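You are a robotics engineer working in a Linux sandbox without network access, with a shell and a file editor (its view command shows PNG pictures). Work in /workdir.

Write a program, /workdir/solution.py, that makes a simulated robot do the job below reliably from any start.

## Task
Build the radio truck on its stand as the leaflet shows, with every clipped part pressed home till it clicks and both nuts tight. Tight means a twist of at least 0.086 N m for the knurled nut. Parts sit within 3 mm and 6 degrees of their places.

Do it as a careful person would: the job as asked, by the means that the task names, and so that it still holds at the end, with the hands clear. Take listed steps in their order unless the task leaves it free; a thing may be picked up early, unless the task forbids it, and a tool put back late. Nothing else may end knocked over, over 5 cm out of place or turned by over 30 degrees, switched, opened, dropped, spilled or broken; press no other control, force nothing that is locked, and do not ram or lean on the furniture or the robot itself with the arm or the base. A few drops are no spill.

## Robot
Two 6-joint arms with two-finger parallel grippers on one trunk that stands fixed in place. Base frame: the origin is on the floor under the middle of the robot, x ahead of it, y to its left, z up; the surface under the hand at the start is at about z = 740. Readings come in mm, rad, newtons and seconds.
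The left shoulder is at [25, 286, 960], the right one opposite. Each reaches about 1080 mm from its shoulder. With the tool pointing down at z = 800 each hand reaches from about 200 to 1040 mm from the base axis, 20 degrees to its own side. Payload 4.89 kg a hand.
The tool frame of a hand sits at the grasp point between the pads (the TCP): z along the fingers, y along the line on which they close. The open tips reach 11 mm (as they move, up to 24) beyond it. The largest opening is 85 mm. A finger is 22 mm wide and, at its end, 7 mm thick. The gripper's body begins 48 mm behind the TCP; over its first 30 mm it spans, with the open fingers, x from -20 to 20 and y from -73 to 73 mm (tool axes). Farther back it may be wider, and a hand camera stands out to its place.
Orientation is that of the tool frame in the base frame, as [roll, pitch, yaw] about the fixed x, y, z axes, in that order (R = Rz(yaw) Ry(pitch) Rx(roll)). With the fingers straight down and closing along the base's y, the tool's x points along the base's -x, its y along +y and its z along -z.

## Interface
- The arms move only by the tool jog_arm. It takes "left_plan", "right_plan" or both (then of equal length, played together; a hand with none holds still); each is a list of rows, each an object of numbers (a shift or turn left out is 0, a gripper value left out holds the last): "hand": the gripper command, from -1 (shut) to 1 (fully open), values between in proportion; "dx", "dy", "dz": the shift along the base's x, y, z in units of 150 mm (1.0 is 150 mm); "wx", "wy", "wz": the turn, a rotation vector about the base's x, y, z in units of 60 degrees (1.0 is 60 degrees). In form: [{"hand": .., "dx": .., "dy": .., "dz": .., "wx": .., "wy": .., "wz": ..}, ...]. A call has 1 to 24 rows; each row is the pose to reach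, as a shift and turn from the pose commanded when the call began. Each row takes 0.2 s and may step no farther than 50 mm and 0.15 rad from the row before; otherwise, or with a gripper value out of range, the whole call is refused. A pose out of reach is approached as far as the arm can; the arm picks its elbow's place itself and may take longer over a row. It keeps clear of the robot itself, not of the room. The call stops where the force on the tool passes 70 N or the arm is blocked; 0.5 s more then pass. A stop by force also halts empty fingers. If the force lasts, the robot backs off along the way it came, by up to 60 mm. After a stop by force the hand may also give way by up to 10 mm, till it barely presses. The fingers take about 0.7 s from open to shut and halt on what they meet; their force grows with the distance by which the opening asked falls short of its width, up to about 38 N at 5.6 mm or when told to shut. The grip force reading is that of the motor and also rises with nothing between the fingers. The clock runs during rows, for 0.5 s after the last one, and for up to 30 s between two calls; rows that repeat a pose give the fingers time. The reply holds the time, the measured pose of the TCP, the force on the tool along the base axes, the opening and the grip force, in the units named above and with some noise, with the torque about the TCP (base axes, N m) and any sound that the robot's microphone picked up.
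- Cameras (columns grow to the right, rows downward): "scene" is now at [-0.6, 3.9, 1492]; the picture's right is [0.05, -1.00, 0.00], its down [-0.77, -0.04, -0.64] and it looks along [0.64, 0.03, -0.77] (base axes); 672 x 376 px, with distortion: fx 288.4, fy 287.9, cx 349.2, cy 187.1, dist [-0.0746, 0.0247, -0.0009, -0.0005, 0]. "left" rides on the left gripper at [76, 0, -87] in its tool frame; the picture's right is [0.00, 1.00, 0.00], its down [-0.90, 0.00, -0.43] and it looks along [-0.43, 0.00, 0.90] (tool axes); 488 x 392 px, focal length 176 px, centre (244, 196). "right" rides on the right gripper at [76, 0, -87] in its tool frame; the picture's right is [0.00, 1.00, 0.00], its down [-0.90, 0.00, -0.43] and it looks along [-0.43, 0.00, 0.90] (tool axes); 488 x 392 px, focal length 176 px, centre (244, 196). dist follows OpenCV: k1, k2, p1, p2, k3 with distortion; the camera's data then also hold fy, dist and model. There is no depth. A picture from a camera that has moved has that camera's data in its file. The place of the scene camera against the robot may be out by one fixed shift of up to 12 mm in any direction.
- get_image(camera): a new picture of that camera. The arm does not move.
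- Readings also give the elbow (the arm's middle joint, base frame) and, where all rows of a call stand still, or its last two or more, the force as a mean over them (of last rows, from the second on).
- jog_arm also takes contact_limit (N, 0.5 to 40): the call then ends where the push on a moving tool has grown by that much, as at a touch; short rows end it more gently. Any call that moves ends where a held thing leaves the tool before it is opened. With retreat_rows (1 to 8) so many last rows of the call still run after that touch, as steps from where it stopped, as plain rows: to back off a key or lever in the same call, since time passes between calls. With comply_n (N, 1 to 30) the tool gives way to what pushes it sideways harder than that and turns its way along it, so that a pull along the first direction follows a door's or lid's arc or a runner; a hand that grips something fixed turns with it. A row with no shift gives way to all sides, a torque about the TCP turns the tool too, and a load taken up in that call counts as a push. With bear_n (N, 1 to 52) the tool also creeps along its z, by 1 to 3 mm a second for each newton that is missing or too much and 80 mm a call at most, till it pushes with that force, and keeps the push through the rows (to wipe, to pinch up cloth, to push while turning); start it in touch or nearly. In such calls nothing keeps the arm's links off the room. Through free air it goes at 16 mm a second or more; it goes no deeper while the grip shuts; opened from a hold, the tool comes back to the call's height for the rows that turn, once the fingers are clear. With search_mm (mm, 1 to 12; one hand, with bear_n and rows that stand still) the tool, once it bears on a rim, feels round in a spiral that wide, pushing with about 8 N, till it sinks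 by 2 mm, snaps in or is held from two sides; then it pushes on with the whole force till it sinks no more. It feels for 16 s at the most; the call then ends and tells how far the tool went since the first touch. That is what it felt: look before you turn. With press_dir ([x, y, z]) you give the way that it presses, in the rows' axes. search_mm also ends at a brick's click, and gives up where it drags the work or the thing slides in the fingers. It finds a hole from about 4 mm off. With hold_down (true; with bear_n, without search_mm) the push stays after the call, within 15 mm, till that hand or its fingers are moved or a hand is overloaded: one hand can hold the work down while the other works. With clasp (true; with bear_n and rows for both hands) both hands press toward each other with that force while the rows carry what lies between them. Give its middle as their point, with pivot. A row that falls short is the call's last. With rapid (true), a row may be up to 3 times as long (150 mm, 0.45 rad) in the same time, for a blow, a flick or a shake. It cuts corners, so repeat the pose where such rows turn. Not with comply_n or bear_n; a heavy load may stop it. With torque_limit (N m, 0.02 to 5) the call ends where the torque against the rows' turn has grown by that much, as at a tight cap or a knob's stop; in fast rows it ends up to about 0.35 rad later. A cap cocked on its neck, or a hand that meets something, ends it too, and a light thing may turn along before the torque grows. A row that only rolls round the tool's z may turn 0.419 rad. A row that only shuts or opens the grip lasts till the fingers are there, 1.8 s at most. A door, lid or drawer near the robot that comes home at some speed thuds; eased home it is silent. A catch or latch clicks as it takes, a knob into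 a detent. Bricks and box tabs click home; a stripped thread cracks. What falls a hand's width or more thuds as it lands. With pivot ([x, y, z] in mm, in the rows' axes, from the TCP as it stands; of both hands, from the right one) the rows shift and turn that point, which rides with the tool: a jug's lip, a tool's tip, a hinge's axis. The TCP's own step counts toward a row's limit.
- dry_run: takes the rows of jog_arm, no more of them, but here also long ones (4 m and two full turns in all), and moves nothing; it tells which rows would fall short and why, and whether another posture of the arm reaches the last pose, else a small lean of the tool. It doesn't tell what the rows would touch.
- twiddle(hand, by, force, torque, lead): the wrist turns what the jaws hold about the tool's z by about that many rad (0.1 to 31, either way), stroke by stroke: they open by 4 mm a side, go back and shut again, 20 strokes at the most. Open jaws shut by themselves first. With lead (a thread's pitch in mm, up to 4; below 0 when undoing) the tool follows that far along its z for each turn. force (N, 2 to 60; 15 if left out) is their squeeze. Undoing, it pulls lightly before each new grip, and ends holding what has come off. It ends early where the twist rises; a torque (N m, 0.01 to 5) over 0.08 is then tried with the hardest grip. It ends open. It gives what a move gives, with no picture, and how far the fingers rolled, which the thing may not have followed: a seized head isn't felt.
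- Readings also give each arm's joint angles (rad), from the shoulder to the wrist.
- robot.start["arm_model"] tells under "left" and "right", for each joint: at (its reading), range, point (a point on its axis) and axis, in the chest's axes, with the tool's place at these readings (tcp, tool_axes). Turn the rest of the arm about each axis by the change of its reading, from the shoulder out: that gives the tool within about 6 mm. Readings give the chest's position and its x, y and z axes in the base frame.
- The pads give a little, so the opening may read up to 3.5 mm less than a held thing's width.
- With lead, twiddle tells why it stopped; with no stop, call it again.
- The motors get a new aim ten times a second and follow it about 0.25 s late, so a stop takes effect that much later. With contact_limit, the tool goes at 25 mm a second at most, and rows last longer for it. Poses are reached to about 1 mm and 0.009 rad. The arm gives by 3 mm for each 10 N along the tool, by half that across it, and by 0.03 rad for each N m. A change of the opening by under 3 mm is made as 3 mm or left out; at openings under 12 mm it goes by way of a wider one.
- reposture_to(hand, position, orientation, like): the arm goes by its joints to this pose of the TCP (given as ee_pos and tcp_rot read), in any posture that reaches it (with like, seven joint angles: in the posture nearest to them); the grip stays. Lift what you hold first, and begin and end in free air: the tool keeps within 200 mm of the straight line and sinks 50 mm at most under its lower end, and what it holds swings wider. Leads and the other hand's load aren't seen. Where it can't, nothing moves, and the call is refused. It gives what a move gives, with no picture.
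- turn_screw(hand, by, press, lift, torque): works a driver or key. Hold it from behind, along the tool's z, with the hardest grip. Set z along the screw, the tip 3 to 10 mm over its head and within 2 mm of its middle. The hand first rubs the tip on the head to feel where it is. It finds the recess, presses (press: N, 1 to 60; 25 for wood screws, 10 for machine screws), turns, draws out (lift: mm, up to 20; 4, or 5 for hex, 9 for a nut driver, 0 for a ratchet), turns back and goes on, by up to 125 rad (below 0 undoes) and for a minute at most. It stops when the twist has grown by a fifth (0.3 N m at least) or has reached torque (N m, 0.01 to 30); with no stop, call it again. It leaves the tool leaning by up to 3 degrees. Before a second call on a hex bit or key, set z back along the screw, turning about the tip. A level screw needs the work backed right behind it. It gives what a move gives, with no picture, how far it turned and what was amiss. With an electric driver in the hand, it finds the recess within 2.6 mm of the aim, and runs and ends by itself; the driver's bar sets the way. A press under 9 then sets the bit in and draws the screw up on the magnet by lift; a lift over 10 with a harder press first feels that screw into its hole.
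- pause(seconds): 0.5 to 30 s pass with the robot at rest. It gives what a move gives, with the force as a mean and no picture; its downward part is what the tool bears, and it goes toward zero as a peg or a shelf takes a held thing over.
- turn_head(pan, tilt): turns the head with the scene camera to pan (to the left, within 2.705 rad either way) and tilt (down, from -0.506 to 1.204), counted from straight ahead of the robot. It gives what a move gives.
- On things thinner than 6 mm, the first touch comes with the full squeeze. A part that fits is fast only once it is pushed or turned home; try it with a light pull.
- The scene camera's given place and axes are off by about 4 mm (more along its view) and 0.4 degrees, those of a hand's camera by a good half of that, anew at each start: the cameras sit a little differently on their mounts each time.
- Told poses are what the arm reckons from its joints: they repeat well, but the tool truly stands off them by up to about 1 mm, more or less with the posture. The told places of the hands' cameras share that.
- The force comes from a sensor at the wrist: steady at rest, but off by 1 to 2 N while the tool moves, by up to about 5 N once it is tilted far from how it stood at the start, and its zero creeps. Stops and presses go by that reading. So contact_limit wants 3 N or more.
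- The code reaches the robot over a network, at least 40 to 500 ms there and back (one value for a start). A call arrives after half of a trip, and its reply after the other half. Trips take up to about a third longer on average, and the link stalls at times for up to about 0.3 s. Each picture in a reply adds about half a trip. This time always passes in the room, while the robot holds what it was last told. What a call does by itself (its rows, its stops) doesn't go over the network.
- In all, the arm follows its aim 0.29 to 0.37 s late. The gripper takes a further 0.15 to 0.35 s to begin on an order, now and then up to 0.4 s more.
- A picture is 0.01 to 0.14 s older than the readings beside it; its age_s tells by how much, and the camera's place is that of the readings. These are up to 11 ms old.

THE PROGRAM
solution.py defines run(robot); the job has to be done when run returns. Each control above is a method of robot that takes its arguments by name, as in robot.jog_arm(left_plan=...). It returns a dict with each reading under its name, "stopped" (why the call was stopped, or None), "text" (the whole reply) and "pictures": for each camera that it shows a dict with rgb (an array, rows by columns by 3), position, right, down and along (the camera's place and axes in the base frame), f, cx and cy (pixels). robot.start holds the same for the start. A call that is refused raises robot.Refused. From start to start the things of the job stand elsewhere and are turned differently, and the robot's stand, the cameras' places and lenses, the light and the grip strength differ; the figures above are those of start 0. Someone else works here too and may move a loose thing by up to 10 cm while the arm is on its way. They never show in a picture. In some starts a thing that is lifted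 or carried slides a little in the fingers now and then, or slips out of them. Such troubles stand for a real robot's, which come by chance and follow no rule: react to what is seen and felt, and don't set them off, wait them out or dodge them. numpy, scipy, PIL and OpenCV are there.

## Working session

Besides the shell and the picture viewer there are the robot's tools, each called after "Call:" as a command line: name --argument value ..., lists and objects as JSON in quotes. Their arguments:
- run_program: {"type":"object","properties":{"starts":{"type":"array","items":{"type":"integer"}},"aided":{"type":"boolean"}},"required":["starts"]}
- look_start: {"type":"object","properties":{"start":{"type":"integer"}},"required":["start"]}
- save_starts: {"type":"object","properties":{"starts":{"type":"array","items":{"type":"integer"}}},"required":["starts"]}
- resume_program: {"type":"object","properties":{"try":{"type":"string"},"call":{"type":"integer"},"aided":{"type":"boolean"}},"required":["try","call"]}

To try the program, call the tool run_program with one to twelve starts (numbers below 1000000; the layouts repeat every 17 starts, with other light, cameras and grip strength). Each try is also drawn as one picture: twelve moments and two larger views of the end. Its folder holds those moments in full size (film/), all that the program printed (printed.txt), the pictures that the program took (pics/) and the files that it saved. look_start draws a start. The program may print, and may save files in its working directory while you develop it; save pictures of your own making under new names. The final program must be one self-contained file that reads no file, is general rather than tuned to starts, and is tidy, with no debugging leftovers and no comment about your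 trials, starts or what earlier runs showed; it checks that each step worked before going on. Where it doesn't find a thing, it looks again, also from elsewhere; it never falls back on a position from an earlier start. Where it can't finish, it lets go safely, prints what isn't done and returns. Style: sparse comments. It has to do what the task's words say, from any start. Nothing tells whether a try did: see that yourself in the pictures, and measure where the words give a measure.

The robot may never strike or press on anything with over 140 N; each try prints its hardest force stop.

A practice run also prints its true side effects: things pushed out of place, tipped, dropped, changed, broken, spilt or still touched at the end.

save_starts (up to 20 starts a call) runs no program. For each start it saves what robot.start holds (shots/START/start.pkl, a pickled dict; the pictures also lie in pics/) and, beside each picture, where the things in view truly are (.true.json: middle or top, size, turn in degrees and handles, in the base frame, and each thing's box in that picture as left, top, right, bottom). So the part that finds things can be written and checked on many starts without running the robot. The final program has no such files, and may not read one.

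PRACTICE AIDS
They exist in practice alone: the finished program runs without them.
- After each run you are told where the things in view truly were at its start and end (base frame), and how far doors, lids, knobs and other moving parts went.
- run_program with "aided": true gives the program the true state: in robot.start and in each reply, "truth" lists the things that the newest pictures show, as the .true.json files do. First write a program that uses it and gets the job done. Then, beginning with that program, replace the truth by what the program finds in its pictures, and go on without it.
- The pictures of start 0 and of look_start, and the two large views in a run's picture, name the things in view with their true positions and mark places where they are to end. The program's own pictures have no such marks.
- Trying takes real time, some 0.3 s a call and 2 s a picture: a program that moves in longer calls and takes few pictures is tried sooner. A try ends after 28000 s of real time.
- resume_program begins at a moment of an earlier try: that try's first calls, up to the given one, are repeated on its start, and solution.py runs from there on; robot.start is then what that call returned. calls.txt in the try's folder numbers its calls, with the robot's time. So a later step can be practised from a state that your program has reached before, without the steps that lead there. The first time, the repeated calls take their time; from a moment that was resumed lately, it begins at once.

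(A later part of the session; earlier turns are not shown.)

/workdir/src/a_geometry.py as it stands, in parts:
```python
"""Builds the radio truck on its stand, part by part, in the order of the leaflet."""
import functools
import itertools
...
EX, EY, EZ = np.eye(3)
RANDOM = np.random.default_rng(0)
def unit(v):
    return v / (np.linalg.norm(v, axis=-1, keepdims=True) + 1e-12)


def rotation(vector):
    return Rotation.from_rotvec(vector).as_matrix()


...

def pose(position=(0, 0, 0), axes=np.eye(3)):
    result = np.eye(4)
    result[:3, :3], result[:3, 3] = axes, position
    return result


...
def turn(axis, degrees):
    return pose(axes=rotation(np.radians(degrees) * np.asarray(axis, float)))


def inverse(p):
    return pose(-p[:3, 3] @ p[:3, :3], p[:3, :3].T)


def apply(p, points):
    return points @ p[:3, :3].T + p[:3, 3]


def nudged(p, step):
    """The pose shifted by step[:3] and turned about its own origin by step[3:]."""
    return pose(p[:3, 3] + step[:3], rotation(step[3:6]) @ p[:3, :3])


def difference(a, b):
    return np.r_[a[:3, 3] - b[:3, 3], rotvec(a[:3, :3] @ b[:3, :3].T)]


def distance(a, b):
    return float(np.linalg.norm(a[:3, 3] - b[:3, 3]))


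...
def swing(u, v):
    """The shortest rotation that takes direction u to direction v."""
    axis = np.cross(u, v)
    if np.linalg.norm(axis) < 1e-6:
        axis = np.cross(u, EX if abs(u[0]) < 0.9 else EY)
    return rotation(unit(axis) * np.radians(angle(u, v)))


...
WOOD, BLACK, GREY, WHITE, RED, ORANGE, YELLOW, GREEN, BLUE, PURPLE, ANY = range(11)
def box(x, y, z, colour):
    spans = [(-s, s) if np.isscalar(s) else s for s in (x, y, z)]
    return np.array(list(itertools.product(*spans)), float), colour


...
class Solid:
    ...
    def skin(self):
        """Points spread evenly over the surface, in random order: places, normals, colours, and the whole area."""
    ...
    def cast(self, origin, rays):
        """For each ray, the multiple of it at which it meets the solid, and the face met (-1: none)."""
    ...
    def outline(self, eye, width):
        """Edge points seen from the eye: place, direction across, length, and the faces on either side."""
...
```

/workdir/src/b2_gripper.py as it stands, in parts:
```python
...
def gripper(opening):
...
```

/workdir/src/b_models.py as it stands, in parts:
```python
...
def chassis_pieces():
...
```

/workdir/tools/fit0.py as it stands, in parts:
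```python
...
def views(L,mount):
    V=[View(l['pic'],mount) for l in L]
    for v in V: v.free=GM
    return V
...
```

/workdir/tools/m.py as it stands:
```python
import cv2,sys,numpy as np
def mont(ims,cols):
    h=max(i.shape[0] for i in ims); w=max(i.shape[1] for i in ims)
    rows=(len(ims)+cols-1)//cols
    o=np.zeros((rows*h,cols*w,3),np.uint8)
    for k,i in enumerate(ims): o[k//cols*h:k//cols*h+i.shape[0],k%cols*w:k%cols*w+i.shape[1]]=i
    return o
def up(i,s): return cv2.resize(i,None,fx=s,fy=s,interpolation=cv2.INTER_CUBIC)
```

```bash
cd /workdir; cat > src/c_vision.py <<'E'


# ---------------------------------------------------------------- pictures

# Mean and spread of log red/green, log green/blue and log brightness, all counted from those of the wood.
PALETTE = {
    WOOD: ((0.01, 0.01, -0.3), (0.05, 0.07, 0.6)),
    BLACK: ((-0.12, -0.28, -1.1), (0.07, 0.12, 0.65)),
    GREY: ((-0.14, -0.33, -0.35), (0.07, 0.1, 0.5)),
    WHITE: ((-0.11, -0.28, 0.1), (0.06, 0.1, 0.45)),
    RED: ((0.65, -0.2, -0.5), (0.25, 0.15, 0.55)),
    ORANGE: ((0.35, 0.3, -0.3), (0.13, 0.22, 0.55)),
    YELLOW: ((0.07, 0.8, -0.35), (0.08, 0.36, 0.5)),
    GREEN: ((-0.58, 0.15, -0.7), (0.2, 0.15, 0.5)),
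    BLUE: ((-0.52, -0.75, -0.55), (0.22, 0.18, 0.6)),
    PURPLE: ((0.13, -0.68, -0.9), (0.12, 0.27, 0.6)),
}
FULL = 100


def sample(image, pixels):
    flat = pixels.astype(np.float32).reshape(-1, 2)
    padded = np.resize(flat, (-(-len(flat) // 1024), 1024, 2))
    values = cv2.remap(image, padded, None, cv2.INTER_LINEAR)
    return values.reshape((-1,) + image.shape[2:])[:len(flat)].reshape(pixels.shape[:-1] + image.shape[2:])


class View:
    """A picture of a hand's camera. The mount is that camera's error of place, shared by all its views."""

    def __init__(self, picture, mount, tool, opening):
        axes = np.stack([picture['right'], picture['down'], picture['along']], 1)
        self.told = pose(picture['position'], Rotation.from_matrix(axes).as_matrix())
        self.mount, self.tool = mount, tool
        self.focal, self.centre = picture['f'], np.array([picture['cx'], picture['cy']]) - 0.5
        self.rgb = np.asarray(picture['rgb'])
        self.tones = cv2.GaussianBlur(np.sqrt(self.rgb.astype(np.float32) + 6), (0, 0), 0.6)
        covered = np.zeros(self.rgb.shape[:2], np.uint8)
        for points, _ in gripper(round(opening)).pieces[:-3]:
            shape = cv2.convexHull((self.project(apply(tool, points)).clip(-999, 999) * 16).astype(np.int32))
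            cv2.fillConvexPoly(covered, shape, 1, shift=4)
        covered[[0, -1]] = covered[:, [0, -1]] = 1
        self.free = 1 - cv2.dilate(covered, np.ones((3, 3), np.uint8))

    @property
    def camera(self):
        return self.told @ nudged(np.eye(4), self.mount)

    def pixels(self, local):
        return self.centre + self.focal * local[..., :2] / np.maximum(local[..., 2:], 1e-3)

    def project(self, points):
        return self.pixels(apply(inverse(self.camera), points))

    def cells(self, pixels):
        height, width = self.free.shape
        return (pixels[..., 1] + 0.5).clip(0, height - 1).astype(int) * width + (pixels[..., 0] + 0.5).clip(0, width - 1).astype(int)

    def sees(self, points):
        return self.free.ravel()[self.cells(self.project(points))] > 0

    @functools.cached_property
    def evidence(self):
        """For each colour and pixel: from -FULL (surely another colour) to FULL (surely this one); 0 where hidden."""
        logs = np.log(cv2.GaussianBlur(self.rgb.astype(np.float32), (0, 0), 0.7) + 8).reshape(-1, 3).T
        shades = np.stack([logs[0] - logs[1], logs[1] - logs[2], logs.mean(0)])
        wooden = (abs(shades[0] - 0.15) < 0.2) & (abs(shades[1] - 0.4) < 0.25) & (shades[2] > 3.6) & (self.free.ravel() > 0)
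        shades -= np.median(shades[:, wooden], axis=1, keepdims=True) if wooden.sum() > 500 else [[0.14], [0.35], [4.8]]
        odds = np.zeros((len(PALETTE), shades.shape[1]), np.float32)
        for colour, (mean, spread) in PALETTE.items():
            squares = (((shades - np.float32(mean)[:, None]) / np.float32(spread)[:, None]) ** 2).sum(0)
            odds[colour] = (1 + squares / 8) ** -5.5 / np.prod(spread)
        rest = odds[WOOD] + 0.01 * odds[1:].sum(0) + 0.1
        evidence = (odds - rest) / (odds + rest)
        evidence[WOOD] = np.tanh(np.log(odds[WOOD] / odds[1:].max(0)) / 2)
        return (np.vstack([evidence, 0 * rest]) * self.free.ravel() * FULL).astype(np.int8)

    def draw(self, solid, place, margin=0):
        """The pixels round a solid, and the colour that it gives each of them (-1: none)."""
        relative = inverse(place) @ self.camera
        corners = self.project(apply(place, solid.corners))
        low = np.floor(corners.min(0) - margin).clip(0, self.free.shape[::-1]).astype(int)
        high = np.ceil(corners.max(0) + margin + 1).clip(0, self.free.shape[::-1]).astype(int)
        pixels = np.stack(np.meshgrid(np.arange(low[0], high[0]), np.arange(low[1], high[1])), -1)
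        rays = np.c_[(pixels.reshape(-1, 2) - self.centre) / self.focal, np.ones(pixels.size // 2)]
        _, face = solid.cast(relative[:3, 3], rays @ relative[:3, :3].T)
        return self.cells(pixels), np.where(face < 0, -1, solid.colours[face]).reshape(pixels.shape[:2])

    def explain(self, solid, place):
        """Takes a known thing out of the colour evidence."""
        cells, colours = self.draw(solid, place, 2)
        if cells.size:
            matched = (colours >= 0) & (self.evidence[colours, cells] > -FULL / 2)
            self.evidence[:, cells[cv2.dilate(matched.astype(np.uint8), np.ones((3, 3), np.uint8)) > 0]] = 0


def nearest_views(views, point, count):
    seeing = [view for view in views if view.sees(point)]
    return sorted(seeing, key=lambda view: np.linalg.norm(view.camera[:3, 3] - point))[:count]


# ---------------------------------------------------------------- finding a pose by its colours

def likeness(solid, axes, places, views, count):
    """For many poses at once: the area (mm2) that has the right colour less the area that has not."""
    points, normals, colours = (values[:count] for values in solid.skin[:3])
    total = np.zeros(len(axes))
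    for view in views:
        camera = view.camera
        turned = (camera[:3, :3].T @ axes).astype(np.float32)
        moved = ((places - camera[:3, 3]) @ camera[:3, :3]).astype(np.float32)
        local = points @ turned.transpose(0, 2, 1) + moved[:, None]
        facing = -np.einsum('hij,hi->hj', turned, moved) @ normals.T - (normals * points).sum(1)
        matches = view.evidence[colours, view.cells(view.pixels(local))]
        total += (facing.clip(0) * matches).sum(1) / np.linalg.norm(moved, axis=1)
    return total * solid.skin[3] / (len(points) * FULL * len(views))


def settle(solid, axes, places, floor):
    """Lowers or raises the poses till they rest on the floor."""
    points = solid.skin[0][:120] @ axes.transpose(0, 2, 1) + places[:, None]
    return places + np.outer((floor(points) - points[..., 2]).max(1), EZ)


def climb(solid, axes, places, views, spread, floor=None, rounds=10):
    """Improves each pose by random steps that shrink; the spread gives their first size (mm, rad)."""
    tries = 48
    for size in np.geomspace(1, 0.2, rounds):
        steps = RANDOM.normal(size=(len(axes), tries, 6)) * spread * size
        steps[:, 0] = 0
        turned = rotation(steps[..., 3:].reshape(-1, 3)) @ axes.repeat(tries, 0)
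        moved = (places + axes @ solid.middle).repeat(tries, 0) + steps[..., :3].reshape(-1, 3) - turned @ solid.middle
        scores = likeness(solid, turned, settle(solid, turned, moved, floor) if floor else moved, views, 160).reshape(-1, tries)
        step = np.take_along_axis(steps, np.argsort(-scores, 1)[:, :5, None], 1).mean(1)
        middles, axes = places + axes @ solid.middle + step[:, :3], rotation(step[:, 3:]) @ axes
        places = middles - axes @ solid.middle
        places = settle(solid, axes, places, floor) if floor else places
    return axes, places, likeness(solid, axes, places, views, 500)


def search(solid, colour, ups, point, views, floor, tries=500):
    """The best pose for each side that may lie upward, of a solid that covers this point; best first."""
    flat = np.array([swing(up, EZ) for up in ups]).repeat(tries, 0)
    axes = rotation(RANDOM.normal(size=(len(flat), 3)) * (0.12, 0.12, 0)) @ rotation(np.outer(RANDOM.uniform(0, 2 * np.pi, len(flat)), EZ)) @ flat
    anchors = RANDOM.choice(solid.skin[0][solid.skin[2] == colour], len(flat))
    anchors += RANDOM.uniform(size=(len(flat), 1)) ** 2 * (solid.middle - anchors)
    places = settle(solid, axes, point - np.einsum('hij,hj->hi', axes, anchors), floor)
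    scores = likeness(solid, axes, places, views, 60).reshape(len(ups), tries)
    seeds = (np.argsort(-scores, 1)[:, :2] + tries * np.arange(len(ups))[:, None]).ravel()
    stride, twist = 1 + solid.radius / 20, min(0.25, 0.05 + 4 / solid.radius)
    axes, places, scores = climb(solid, axes[seeds], places[seeds], views, (stride, stride, 0, twist, twist, twist), floor)
    return [(scores[i], pose(places[i], axes[i])) for i in np.argsort(-scores)]


def blobs(colour, grid, views, size, count):
    """The points of a grid (3 mm) round which the views agree most on a colour."""
    total, weight = np.zeros(grid.shape[:2], np.float32), np.full(grid.shape[:2], 0.2, np.float32)
    for view in views:
        local = apply(inverse(view.camera), grid).astype(np.float32)
        cells = view.cells(view.pixels(local))
        nearness = view.free.ravel()[cells] * (9e4 / (local ** 2).sum(-1)).clip(0, 2) ** 2
        total, weight = total + nearness * view.evidence[colour, cells] / FULL, weight + nearness
    agreed = cv2.GaussianBlur((total / weight + 0.5).clip(0), (0, 0), size / 9)
    width = 2 * int(size / 3) + 1
    peaks = np.argwhere((agreed == cv2.dilate(agreed, np.ones((width, width), np.uint8))) & (agreed > 0.15))
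    return [grid[i, j] for i, j in sorted(peaks, key=lambda peak: -agreed[tuple(peak)])[:count]]


def agreement(solid, place, views):
    """The shares of a solid's picture that match in colour, and of its rim that wrongly have its main colour."""
    inside, outside = [], []
    for view in views:
        cells, colours = view.draw(solid, place, 4)
        if (colours >= 0).any():
            shown = (view.free.ravel()[cells] > 0)
            away = cv2.distanceTransform((colours < 0).astype(np.uint8), cv2.DIST_L2, 3)
            inside.append(view.evidence[colours, cells][shown & (colours >= 0) & (colours != ANY)])
            outside.append(view.evidence[np.bincount(colours[colours >= 0]).argmax(), cells][shown & (away > 1.5) & (away < 4)])
    inside, outside = np.concatenate(inside + [[0]]), np.concatenate(outside + [[0]])
    return float(inside.mean() / FULL), float(outside.clip(0).mean() / FULL)


# ---------------------------------------------------------------- refining a pose by its edges

Edges = collections.namedtuple('Edges', 'points local slope offset weight length strength')


def find_edges(solid, place, view, reach, screens):
    """Looks across each edge of the solid, within reach pixels, for the edge in the picture."""
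    relative = inverse(view.camera) @ place
    points, across, length, _ = solid.outline(inverse(relative)[:3, 3], 0.3)
    local = apply(relative, points)
    pixels = view.pixels(local)
    normal = (view.pixels(apply(relative, points + across * 0.1)) - pixels) / 0.1
    length, normal = np.minimum(length * np.linalg.norm(normal, axis=1) / 3, 1), unit(normal)
    shown = local[:, 2] > 20
    for side in (-reach, 0, reach):
        shown &= view.free.ravel()[view.cells(pixels + side * normal)] > 0
    for screen, screen_place in screens:
        eye = apply(inverse(screen_place), view.camera[:3, 3])
        shown[shown] = screen.cast(eye, apply(inverse(screen_place) @ place, points[shown]) - eye)[0] > 0.99
    if shown.sum() < 3:
        return None
    points, local, pixels, normal, length = (values[shown] for values in (points, local, pixels, normal, length))
    steps = np.arange(-reach - 1, reach + 1.01, 0.5)
    lines = pixels[:, None] + normal[:, None] * steps[:, None]
    profile = sum(sample(view.tones, lines + normal[:, None, ::-1] * (side, -side)) for side in (-0.8, 0, 0.8)) / 3
    contrast, steps = np.linalg.norm(profile[:, 2:] - profile[:, :-2], axis=2), steps[1:-1]
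    peaks = (contrast[:, 1:-1] >= contrast[:, 2:]) & (contrast[:, 1:-1] > contrast[:, :-2])
    best = (peaks * contrast[:, 1:-1] * np.exp(-(steps[1:-1] / reach) ** 2)).argmax(1)
    rows = np.arange(len(best))
    before, peak, after = (contrast[rows, best + k] for k in range(3))
    strength = peaks[rows, best] * np.minimum(peak / 1.2, 1) ** 2
    offset = (steps[best + 1] + 0.25 * (before - after) / np.minimum(before - 2 * peak + after, -1e-6)) * peaks[rows, best]
    slope = np.c_[normal, -(normal * local[:, :2]).sum(1) / local[:, 2]] * view.focal / local[:, 2:]
    return Edges(points, local, slope, offset, strength * length / (1 + (3 * offset / reach) ** 2), length, strength)


def refine(solid, place, views, spread=(20, 20, 20, 0.5, 0.5, 0.5), reaches=(4, 3, 3, 2, 2, 1.5), screens=(), calibrate=False,
           expected=None, frame=np.eye(3)):
    """The pose that lays the solid's edges on those in the views, and the share of them that then coincide.

    The spread tells how far (mm, rad; along the frame's axes) it may lie from the expected pose. To calibrate
    is to fit the mount of the views' camera as well.
    """
    expected = place if expected is None else expected
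    axes = np.kron(np.eye(2), frame)
    prior = np.zeros((12, 12))
    prior[:6, :6] = axes @ np.diag(np.array(spread, float) ** -2) @ axes.T
    prior[6:, 6:] = np.diag(np.repeat((3, 0.008) if calibrate else (1e-6, 1e-6), 3) ** -2)
    support = 0.0
    for reach in reaches:
        matrix, vector = prior.copy(), -prior @ np.r_[difference(place, expected), views[0].mount * calibrate]
        found = [(view, edges) for view in views if (edges := find_edges(solid, place, view, reach, screens))]
        for view, edges in found:
            slope = edges.slope @ view.camera[:3, :3].T
            rows = np.c_[slope, np.cross(edges.points @ place[:3, :3].T, slope), -edges.slope, -np.cross(edges.local, edges.slope)]
            normal, pull = (rows.T * edges.weight) @ rows, (rows.T * edges.weight) @ edges.offset
            # Each view may itself be out of place by a fraction of a millimetre.
            give = normal[:, :3] @ np.linalg.inv(normal[:3, :3] + np.eye(3) / 0.25 ** 2)
            matrix, vector = matrix + normal - give @ normal[:3], vector + pull - give @ pull[:3]
        step = np.linalg.solve(matrix, vector)
        place = nudged(place, step[:6])
        views[0].mount += step[6:] * calibrate
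        if found:
            support = (sum(edges.length * np.sqrt(edges.strength) @ np.exp(-edges.offset ** 2) for _, edges in found)
                       / sum(edges.length.sum() for _, edges in found))
    return place, float(support)
E
sed -i 's/^import functools/import collections\nimport functools/' src/a_geometry.py
cat > src/d_arm.py <<'E'


# ---------------------------------------------------------------- the arms

DOWN = turn(EY, 180)
CAMERA = np.array([76.0, 0, -87])
WIDEST = 85.3


class Trouble(Exception):
    """A step did not go as planned; it can be tried anew."""


class Arm:
    def __init__(self, robot, name):
        self.robot, self.name = robot, name
        self.side = 1 if name == 'left' else -1
        model = robot.start['arm_model'][name]
        chest = pose(robot.start['chest position'], np.transpose(robot.start['chest axes']))
        self.moving = [i for i, (low, high) in enumerate(model['range']) if high > low]
        self.zero, self.limits = np.array(model['at'])[self.moving], np.array(model['range'])[self.moving]
        self.points = apply(chest, np.array(model['point'])[self.moving])
        self.axes = unit(np.array(model['axis'])[self.moving] @ chest[:3, :3].T)
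        self.home = chest @ pose(model['tcp'], Rotation.from_matrix(np.transpose(model['tool_axes'])).as_matrix())
        self.mount = np.zeros(6)
        self.read(robot.start)
        self.aim = self.tool

    def read(self, reply):
        def reading(key):
            return np.array(reply[f'{self.name}_{key}'], float)

        self.tool = pose(reading('ee_pos'), Rotation.from_euler('xyz', reading('tcp_rot')).as_matrix())
        self.joints, self.force, self.torque = reading('joint angles')[self.moving], reading('wrist_force'), reading('torque')
        self.opening, self.stopped, self.text = float(reading('opening')), reply['stopped'], reply['text']

    def chain(self, joints):
        """The tool's pose and the joints' points and axes."""
        moved, points, axes = np.eye(4), [], []
        for point, axis, turned in zip(self.points, self.axes, rotation(self.axes * (joints - self.zero)[:, None])):
            points.append(apply(moved, point))
            axes.append(moved[:3, :3] @ axis)
            moved = moved @ pose(point - turned @ point, turned)
        return moved @ self.home, np.array(points), np.array(axes)

    def solve(self, goal, joints=None):
        """The joint angles for a pose of the tool, with the arm's posture kept; None where there are none."""
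        joints = (self.zero if joints is None else joints).copy()
        for _ in range(25):
            tool, points, axes = self.chain(joints)
            twist = (swing(tool[:3, 2], goal[:3, 2]) @ tool[:3, :3]).T @ goal[:3, :3]
            roll = np.arctan2(twist[1, 0], twist[0, 0])
            joints[5] += roll * (axes[5] @ tool[:3, 2])
            error = difference(goal, tool @ turn(EZ, np.degrees(roll)))
            if np.linalg.norm(error * (1, 1, 1, 300, 300, 300)) < 0.3:
                joints[5] = (joints[5] + np.pi) % (2 * np.pi) - np.pi
                inside = (joints > self.limits[:, 0] + 0.04).all() and (joints < self.limits[:, 1] - 0.04).all()
                return joints if inside and joints[2] > 0.3 and 0.4 < joints[4] < np.pi - 0.4 else None
            step = np.linalg.lstsq(np.c_[np.cross(axes, tool[:3, 3] - points), axes].T, error, rcond=None)[0]
            joints += step / max(1, abs(step).max() / 0.5)
        return None

    def line(self, start, goal):
        """Poses along a straight line, turning the way that the joints allow."""
        first, last = self.solve(start), self.solve(goal)
        small = np.linalg.norm(difference(goal, start)[3:]) < 0.5
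        if not small and (first is None or last is None):
            raise Trouble('a pose is out of reach')
        for count in itertools.count(max(1, int(np.ceil(distance(start, goal) / 45)))):
            shares = np.arange(1, count + 1) / count
            poses = [nudged(start, share * difference(goal, start)) for share in shares]
            if not small:
                for share, between in zip(shares[:-1], poses):
                    between[:3, :3] = self.chain(first + share * (last - first))[0][:3, :3]
            if max(np.linalg.norm(difference(a, b)[3:]) for a, b in itertools.pairwise([start] + poses)) < 0.14:
                return poses

    def follow(self, poses, opening=None, rest=0, **options):
        """Moves through the poses and stays at the last for some rows; returns why it stopped, if it did."""
        poses = poses + poses[-1:] * rest
        grip = {} if opening is None else {'hand': float(np.clip(2 * opening / WIDEST - 1, -1, 1))}
        for first in range(0, len(poses), 24):
            steps = [difference(p, self.aim) / np.repeat((150, np.pi / 3), 3) for p in poses[first:first + 24]]
            rows = [dict(zip(('dx', 'dy', 'dz', 'wx', 'wy', 'wz'), step.tolist()), **grip) for step in steps]
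            self.read(self.robot.jog_arm(**{f'{self.name}_plan': rows}, **options))
            self.aim = self.tool if self.stopped or 'bear_n' in options else poses[first:first + 24][-1]
            if self.stopped:
                break
        return self.stopped

    def move(self, goal, opening=None, rest=0, **options):
        return self.follow(self.line(self.aim, goal), opening, rest, **options)

    def grip(self, opening):
        self.follow([self.aim], opening)

    def look(self):
        return View(self.robot.get_image(camera=self.name)['pictures'][self.name], self.mount, self.tool, self.opening)


def upright(position, yaw=0.0, tilt=0.0):
    """The tool pointing down; a tilt leans it so that its camera comes lower and looks flatter."""
    return pose(position) @ turn(EZ, yaw) @ turn(EY, -tilt) @ DOWN


def viewpoint(target, yaw, tilt, height, off_axis=15):
    """The pose from which the camera, at this height above the target, sees it just beyond the fingers."""
    tool = upright((0, 0, 0), yaw, tilt)
    sight = tool[:3, :3] @ (-np.sin(np.radians(off_axis)), 0, np.cos(np.radians(off_axis)))
    return pose(target + sight * height / sight[2] - apply(tool, CAMERA)) @ tool
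E
cat > tools/lib.py <<'E'
import sys,pickle,glob,time,os; sys.path.insert(0,'/workdir/tools')
from m import *
for f in sorted(glob.glob('/workdir/src/[a-y]*.py')): exec(compile(open(f).read(),f,'exec'))
np.set_printoptions(precision=2,suppress=True,linewidth=170)
def P6(p,yaw=0,pitch=0,roll=0): return pose(p,Rotation.from_euler('xyz',[roll,pitch,yaw],True).as_matrix())
def fmt(T): return f"{T[:3,3].round(1)} {Rotation.from_matrix(T[:3,:3]).as_euler('xyz',True).round(1)}"
def bright(im): return np.clip(255*(im/255*240/max(30,np.percentile(im,99)))**.7,0,255).astype(np.uint8)
def show(S,T,v,size=None,px=300,centre=None,dots=True,extra=()):
    size=size or S.radius*2.4; c=apply(T,S.middle if centre is None else np.array(centre,float)); o=v.camera[:3,3]; d=c-o; r=np.linalg.norm(d); d/=r
    ex=unit(np.cross(d,EZ)); ey=np.cross(d,ex)
    uu,vv=np.meshgrid(np.arange(px),np.arange(px))
    m=v.project(c+(ex*(uu[...,None]-px/2)+ey*(vv[...,None]-px/2))*size/px).astype(np.float32)
    im=bright(cv2.remap(v.rgb[...,::-1],m,None,cv2.INTER_CUBIC))
    for (s,t),col in zip(([(S,T)] if dots else [])+list(extra),[(255,255,0)]+[(255,0,255)]*30):
        P=apply(t,s.outline(apply(inverse(t),o),.2)[0])-o
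        q=np.c_[P@ex,P@ey]/(P@d)[:,None]*r*px/size+px/2
        for a in q[(abs(q)<5000).all(1)]: cv2.circle(im,(int(a[0]*16),int(a[1]*16)),16,col,-1,cv2.LINE_AA,4)
    return im
def overlay(v,items,sc=2):
    im=up(bright(v.rgb[...,::-1]),sc)
    for s,t in items:
        P=apply(t,s.outline(apply(inverse(t),v.camera[:3,3]),.2)[0]); P=P[apply(inverse(v.camera),P)[:,2]>20]; q=(v.project(P)+.5)*sc-.5
        for a in q[(abs(q)<5000).all(1)]: cv2.circle(im,(int(a[0]*16),int(a[1]*16)),10,(255,255,0),-1,cv2.LINE_AA,4)
    return im
def tool_of(s,h): return pose(s[h+'_ee_pos'],Rotation.from_euler('xyz',s[h+'_tcp_rot']).as_matrix())
def save(name,ims,cols): cv2.imwrite(f'/workdir/v/{name}.png',mont(ims,cols))
E
cat > /tmp/l.py <<'E'
exec(open('/workdir/tools/lib.py').read())
APRON=Solid(chassis_pieces()+[box(190,80,(-27,-26),WOOD)],50)
ims=[]
for k in range(17):
    s=pickle.load(open(f'shots/{k}/start.pkl','rb')); t0=time.time()
    V=[View(s['pictures'][h],np.zeros(6),tool_of(s,h),85) for h in ('left','right')]
    g=np.stack(np.meshgrid(np.arange(300,900,3.),np.arange(-400,400,3.),[780.]),-1)[:,:,0]
    best=[]
    for b in blobs(GREY,g,V,60,4):
        best+=search(APRON,GREY,[EZ],b,V,lambda p:753.,2000)[:1]
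    best.sort(key=lambda a:-a[0]); T=best[0][1]; t1=time.time()
    T2,q=refine(SOLIDS['chassis'],T,V,spread=(20,20,2,.01,.01,.2))
    print(k,[int(b[0]) for b in best],fmt(T),'|',fmt(T2),round(q,2),np.round(agreement(SOLIDS['chassis'],T2,V),2),round(t1-t0,1),round(time.time()-t1,1))
    if k in (0,3,8):
        for v in V:
            e=v.evidence.reshape(11,392,488); col=np.array([(140,190,220),(0,0,0),(128,128,128),(255,255,255),(0,0,255),(0,140,255),(0,255,255),(0,200,0),(255,80,0),(200,0,160),(60,0,60)],np.uint8)
            lab=np.where(e[1:10].max(0)>0,e[1:10].argmax(0)+1,0); lab[v.free==0]=10
            ims.append(np.vstack([bright(v.rgb[:260,:,::-1]),col[lab][:260]]))
save('a',ims,3)
E
python /tmp/l.py
```

```text
0 [17596, 16107, 10102, 2521] [437.7 255.4 795.3] [  -3.4    3.3 -103.8] | [438.6 255.6 795.2] [  -3.4    3.3 -103.8] 0.09 [-0.73  0.01] 0.2 0.1
1 [25128, 19632, 9917, 2364] [625.5 -14.7 795.7] [-4.   3.2 83.2] | [625.2 -15.7 794.3] [-4.3  3.6 83.7] 0.29 [0.58 0.25] 0.1 0.1
2 [23401, 13317, 5860, 3192] [ 614.3 -101.7  808.8] [  21.6    0.7 -105.8] | [ 613.6 -101.8  809.4] [  21.8    0.4 -105.5] 0.21 [-0.03  0.19] 0.1 0.1
3 [17496, 14668, 6189, 3337] [678.9 -70.  791.1] [  6.8  -0.7 -91.5] | [679.3 -70.5 790.8] [  6.8  -1.  -91.8] 0.34 [0.37 0.13] 0.1 0.1
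4 [22722, 17375, 7868, 5563] [605.9  65.8 788.9] [  5.6  -0.5 -77.4] | [606.6  65.6 788.1] [  5.6  -0.9 -77.5] 0.15 [-0.69  0.05] 0.1 0.1
5 [17247, 16872, 11431, 8227] [724.7 157.6 808.1] [-21.4   0.4  91.9] | [722.4 158.2 807.8] [-21.4  -0.1  92.3] 0.24 [0.17 0.09] 0.1 0.1
6 [14191, 7230, 3073, 2123] [582.1 178.2 807.3] [-6.4  5.9 72.2] | [581.6 176.1 806.2] [-6.4  6.  72.8] 0.26 [0.09 0.26] 0.1 0.1
7 [19021, 16410, 6315, -2214] [584.5 109.6 786.9] [  1.6   1.7 -97.3] | [584.  108.1 787.4] [  1.6   2.  -96.6] 0.23 [0.19 0.21] 0.1 0.1
8 [21182, 15012, 13592, 6235] [623.7 -33.1 802.1] [-9.3  3.2 84.4] | [624.7 -33.  802.3] [-9.3  3.6 85.6] 0.31 [0.53 0.12] 0.1 0.1
9 [22076, 18679, 11606, 8447] [673.9  52.  805.2] [-9.3 -4.3 89.6] | [673.3  52.1 802.2] [-9.2 -4.3 91.2] 0.35 [0.54 0.1 ] 0.1 0.1
10 [23434, 20082, 8343, -89] [563.5  55.2 824.4] [  21.3    5.8 -101.7] | [564.1  55.9 824.6] [  21.1    5.8 -101.3] 0.27 [0.22 0.2 ] 0.1 0.1
11 [25314, 17425, 6220, 357] [587.1 -46.6 800.8] [ 14.2  -0.9 -96.9] | [584.8 -46.2 800.2] [ 14.   -0.8 -96.9] 0.21 [0.39 0.25] 0.1 0.1
12 [16921, 7642, 7430, 2933] [674.4  43.2 798.8] [ 10.2   1.9 -81.5] | [674.3  41.8 798.4] [ 10.2   2.2 -82.6] 0.34 [0.35 0.16] 0.1 0.1
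13 [18325, 16430, 8778, 8033] [724.3 169.8 804.5] [-12.9  -2.6  83.5] | [725.3 170.6 802.5] [-12.8  -2.9  83.4] 0.29 [0.15 0.12] 0.1 0.1
14 [21636, 19161, 6861, 258] [630.5  33.6 784.8] [ -1.3  -1.  -90. ] | [631.   35.  785.4] [ -0.5  -0.5 -90.1] 0.55 [0.88 0.02] 0.1 0.1
15 [15160, 11250, 5681, 726] [640.   70.2 791.1] [-5.4 -1.3 79.7] | [639.6  70.6 793.3] [-5.4 -1.3 80.5] 0.26 [0.27 0.24] 0.1 0.1
16 [19483, 17326, 2982, -354] [626.6  99.2 800.4] [-13.6  -0.9  94.5] | [627.6 100.  799.1] [-13.7  -1.6  94.3] 0.26 [0.28 0.17] 0.1 0.1
```

View /workdir/v/a.png

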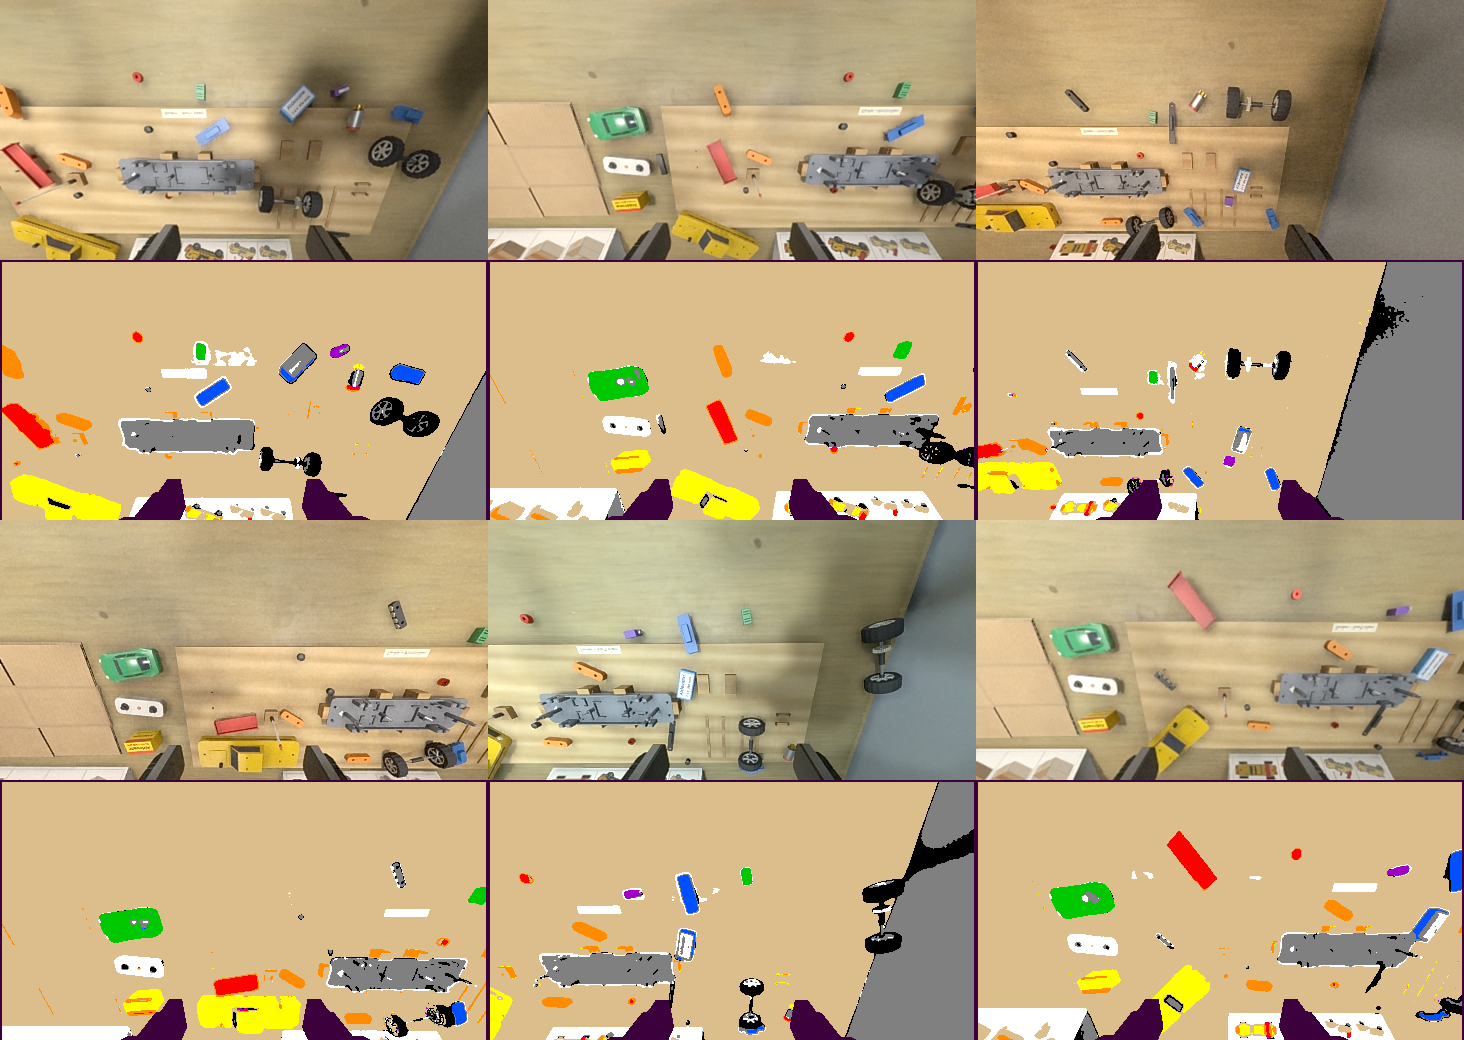

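```bash
cd /workdir; python - <<'E'
s=open('src/c_vision.py').read()
s=s.replace("def search(solid, colour, ups, point, views, floor, tries=500):","def search(solid, colour, ups, point, views, floor, tries=500, lean=1.0):")
s=s.replace("* (0.12, 0.12, 0)) @","* (0.12, 0.12, 0) * lean) @").replace("(stride, stride, 0, twist, twist, twist), floor)","(stride, stride, 0, twist * lean, twist * lean, twist), floor)")
open('src/c_vision.py','w').write(s)
E
cat > /tmp/l.py <<'E'
exec(open('/workdir/tools/lib.py').read())
S=SOLIDS['chassis']
for k in sorted(map(int,os.listdir('shots'))):
    s=pickle.load(open(f'shots/{k}/start.pkl','rb')); t0=time.time()
    V=[View(s['pictures'][h],np.zeros(6),tool_of(s,h),85) for h in ('left','right')]
    g=np.stack(np.meshgrid(np.arange(300,900,3.),np.arange(-400,400,3.),[780.]),-1)[:,:,0]
    best=[]
    for b in blobs(GREY,g,V,60,4):
        T=search(S,GREY,[EZ],b,V,lambda p:777.7,2000,0)[0][1]
        i,o=agreement(S,T,V); best.append((i-o,T))
    best.sort(key=lambda a:-a[0]); T=best[0][1]; t1=time.time()
    T2,q=refine(S,T,V,spread=(20,20,2,.01,.01,.2)); T3,q3=refine(S,T@turn(EZ,180),V,spread=(20,20,2,.01,.01,.2))
    print(k,np.round([b[0] for b in best],2),fmt(T),'|',fmt(T2),round(q,2),round(q3,2),np.round(agreement(S,T2,V),2),round(t1-t0,1),round(time.time()-t1,1))
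E
python /tmp/l.py
```

```text
0 [ 0.85  0.07 -0.11 -0.47] [584.6  38.4 780.3] [ 0.   0.  89.2] | [584.3  40.1 777.9] [-0.2  0.2 89.6] 0.49 0.54 [0.9  0.02] 0.3 0.1
1 [0.87 0.86 0.14 0.09] [633.4  -6.4 780.3] [  0.    0.  -89.8] | [632.8  -8.3 777.7] [  0.2   0.  -89.8] 0.62 0.56 [0.92 0.01] 0.2 0.1
2 [ 0.71  0.02  0.01 -0.03] [635.7 -12.7 780.3] [ 0.   0.  91.4] | [634.8 -11.8 779.7] [-0.6 -0.1 91.6] 0.44 0.48 [0.82 0.07] 0.2 0.1
3 [ 0.84 -0.03 -0.21 -0.55] [685.1  -6.4 780.3] [  0.    0.  -89.5] | [684.7  -7.8 779.9] [  0.2   0.1 -89.7] 0.56 0.53 [0.86 0.  ] 0.2 0.1
4 [ 0.84  0.19  0.02 -0.37] [733.2  87.  780.3] [  0.    0.  -89.7] | [733.3  87.1 780.3] [  0.2  -0.1 -90.3] 0.67 0.62 [0.86 0.01] 0.2 0.1
5 [ 0.81  0.56 -0.18 -0.3 ] [733.1  90.6 780.3] [  0.    0.  -89.9] | [732.2  89.4 780.1] [  0.4   0.  -89.7] 0.49 0.46 [0.81 0.01] 0.2 0.1
6 [0.69 0.23 0.18 0.01] [583.2 106.1 780.3] [ 0.   0.  90.2] | [583.2 105.8 779.8] [-0.5  0.5 89.3] 0.46 0.44 [0.81 0.1 ] 0.2 0.1
7 [0.9  0.18 0.1  0.04] [578.9  -6.5 780.3] [  0.    0.  -90.3] | [579.2  -8.5 779.9] [ -0.3   0.1 -90.1] 0.62 0.53 [0.91 0.  ] 0.2 0.1
8 [ 0.85  0.74  0.03 -0.43] [634.5  -6.9 780.3] [  0.    0.  -89.5] | [633.5  -9.6 781.5] [  0.2   0.3 -89.9] 0.6 0.57 [0.91 0.02] 0.2 0.1
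9 [ 0.84  0.84  0.09 -0.05] [681.8  37.5 780.3] [ 0.   0.  90.8] | [683.2  39.3 778.8] [-0.2  0.2 89.9] 0.55 0.61 [0.86 0.01] 0.2 0.1
10 [ 0.87  0.3   0.07 -0.06] [579.   97.2 780.3] [  0.    0.  -89.7] | [579.   96.8 780. ] [  0.4   0.9 -89.7] 0.61 0.59 [0.89 0.03] 0.2 0.1
11 [ 0.85  0.11  0.06 -0.17] [582.4 -11.9 780.3] [  0.    0.  -89.1] | [582.5 -11.3 779.7] [  0.3  -0.6 -90.1] 0.51 0.49 [0.9  0.01] 0.2 0.1
12 [0.71 0.08 0.07 0.03] [687.4  92.9 780.3] [  0.    0.  -90.6] | [686.4  90.  780.7] [  0.3   0.4 -90. ] 0.54 0.51 [0.82 0.07] 0.2 0.1
13 [ 0.86  0.85  0.45 -0.05] [736.8  92.6 780.3] [  0.    0.  -90.5] | [736.6  92.5 779.8] [  0.5   0.  -90.1] 0.62 0.56 [0.88 0.02] 0.2 0.1
14 [0.87 0.86 0.22 0.04] [632.9  38.9 780.3] [  0.   0. -89.] | [632.8  38.9 781.1] [  0.5   0.2 -89.8] 0.54 0.49 [0.9 0. ] 0.2 0.1
15 [ 0.89  0.08  0.05 -0.21] [636.8  -7.2 780.3] [  0.    0.  -89.9] | [637.5  -8.3 779.8] [  0.3   0.1 -90.1] 0.63 0.56 [0.91 0.01] 0.2 0.1
16 [0.88 0.87 0.34 0.  ] [633.6  41.1 780.3] [ 0.   0.  90.2] | [634.   42.6 778.9] [-0.5 -0.1 90. ] 0.59 0.67 [0.91 0.01] 0.2 0.1
17 [ 0.8   0.11 -0.05 -0.12] [584.5  48.7 780.3] [  0.    0.  -89.9] | [584.1  48.9 780. ] [  0.   -0.7 -90.1] 0.47 0.49 [0.86 0.05] 0.2 0.1
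18 [0.85 0.1  0.05 0.01] [634.3  -3.6 780.3] [  0.    0.  -89.7] | [633.6  -6.8 780.2] [  0.3   0.3 -90. ] 0.55 0.5 [0.91 0.02] 0.2 0.1
19 [ 0.84  0.84  0.03 -0.47] [634.8  -5.  780.3] [  0.    0.  -89.4] | [634.2  -5.7 781.3] [  0.7   0.3 -89.9] 0.55 0.53 [0.88 0.02] 0.2 0.1
20 [ 0.86  0.02  0.01 -0.27] [685.   -9.4 780.3] [  0.    0.  -90.2] | [684.3 -11.4 781.6] [  0.4   0.1 -90. ] 0.62 0.57 [0.86 0.  ] 0.2 0.1
23 [ 0.84 -0.01 -0.08 -0.38] [580.7  93.7 780.3] [  0.    0.  -90.6] | [581.3  93.3 779.4] [  0.5   0.5 -90.2] 0.45 0.4 [0.87 0.02] 0.2 0.1
34 [ 0.89  0.16  0.03 -0.41] [582.2  44.  780.3] [  0.    0.  -90.3] | [582.   41.3 780.3] [  0.2   0.6 -90. ] 0.59 0.53 [0.92 0.02] 0.2 0.1
35 [ 0.87  0.11  0.08 -0.16] [631.8  -6.  780.3] [  0.    0.  -89.4] | [631.9  -8.9 778.6] [  0.2   0.2 -89.8] 0.61 0.54 [0.92 0.01] 0.2 0.1
1000 [ 0.82  0.15  0.01 -0.07] [631.8  40.5 780.3] [ -0.    0.  -89.4] | [631.3  41.3 780.4] [  0.1  -0.2 -89.7] 0.49 0.45 [0.84 0.05] 0.2 0.1
1001 [ 0.86  0.15  0.   -0.05] [633.1  -7.8 780.3] [  0.    0.  -89.6] | [633.4 -10.3 780.4] [  0.3   0.1 -90. ] 0.56 0.52 [0.88 0.01] 0.2 0.1
50000 [ 0.75  0.75 -0.13 -0.2 ] [682.9  -6.8 780.3] [  0.   0. -91.] | [683.1 -10.4 776. ] [  0.2  -0.4 -90.6] 0.64 0.62 [0.85 0.01] 0.2 0.1
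50001 [ 0.78  0.59 -0.07 -0.17] [731.   93.5 780.3] [ -0.    0.  -88.3] | [733.2  95.1 779.7] [ -0.   -0.2 -89.3] 0.57 0.53 [0.84 0.05] 0.2 0.1
999999 [0.83 0.75 0.04 0.04] [632.6  -7.1 780.3] [  0.    0.  -90.3] | [632.9  -5.6 778.6] [  0.5   0.7 -90.1] 0.49 0.44 [0.87 0.03] 0.2 0.1
```

```bash
cd /workdir; mkdir -p dev; cat > tools/build.py <<'E'
import sys,glob
parts=[open(f).read() for f in sorted(glob.glob('/workdir/src/[a-y]*.py'))]
if len(sys.argv)>1: parts+=[open('/workdir/dev/rec.py').read()]+[open(f'/workdir/dev/{n}.py').read() for n in sys.argv[1:]]
else: parts.append(open('/workdir/src/z_run.py').read())
open('/workdir/solution.py','w').write(''.join(parts))
compile(''.join(parts),'solution.py','exec')
E
cat > dev/rec.py <<'E'


import pickle, time, traceback
np.set_printoptions(precision=2, suppress=True, linewidth=170)
LOG = []
def fmt(T): return f"{T[:3,3].round(1)} {Rotation.from_matrix(T[:3,:3]).as_euler('xyz',True).round(1)}"
def _look(self, tag=''):
    reply = self.robot.get_image(camera=self.name)
    view = View(reply['pictures'][self.name], self.mount, self.tool, self.opening)
    view.index = len(LOG)
    LOG.append(dict(hand=self.name, pic=reply['pictures'][self.name], tool=self.tool, opening=self.opening, tag=tag, truth=reply.get('truth'), joints=self.joints))
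    return view
Arm.look = _look
def dump(**extra): pickle.dump(dict(log=LOG, **extra), open('log.pkl', 'wb'))
E
cat > dev/survey.py <<'E'
def run(robot):
    arms=[Arm(robot,'left'),Arm(robot,'right')]
    S=SOLIDS['chassis']
    for a in arms:
        a.move(pose([*a.aim[:2,3],1050],a.aim[:3,:3]),WIDEST); a.move(upright((480,200*a.side,1050)),rest=1)
    V=[a.look('find') for a in arms]
    g=np.stack(np.meshgrid(np.arange(300,900,3.),np.arange(-400,400,3.),[780.]),-1)[:,:,0]
    best=[]
    for b in blobs(GREY,g,V,60,4):
        T=search(S,GREY,[EZ],b,V,lambda p:777.7,2000,0)[0][1]
        i,o=agreement(S,T,V); best.append((i-o,T))
    T=max(best,key=lambda a:a[0])[1]
    if T[1,0]>0: T=T@turn(EZ,180)
    T,q=refine(S,T,V,spread=(20,20,2,.01,.01,.2)); print(fmt(T),q)
    Ts={}
    for a in arms: a.move(upright((320,380*a.side,1100)))
    for a in arms:
        V=[]
        a.move(upright(T[:3,3]+(0,0,200),-150))
        for yaw,tilt,h in ((-150,20,170),(-90,28,165),(-30,0,260),(30,15,175),(90,28,165),(150,0,190)):
            a.move(viewpoint(T[:3,3],yaw,tilt,h),rest=2); V.append(a.look('cal'))
        Ts[a.name],q=refine(S,T,V,calibrate=True,reaches=(6,5,4,3,2,2,1.5)); print(a.name,fmt(Ts[a.name]),q,a.mount*[1,1,1,1e3,1e3,1e3])
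        a.move(upright(T[:3,3]+(0,0,200),150))
        for k,Y in enumerate((-95,55,205)):
            for X in ((90,245,400) if k%2==0 else (400,245,90)):
                p=apply(T,np.array([-a.side*X,Y,165.]))
                a.move(upright(p)@turn(EX,0) if X<400 else pose(p)@turn(EX,12*a.side)@DOWN,rest=1); a.look('survey')
                if a.stopped: print(a.stopped)
        a.move(pose([*a.aim[:2,3],1050],a.aim[:3,:3]))
        a.move(upright((320,380*a.side,1100)))
    dump(T=Ts,mount={a.name:a.mount for a in arms},start=robot.start)
E
python tools/build.py survey
```

```text
(no output)
```

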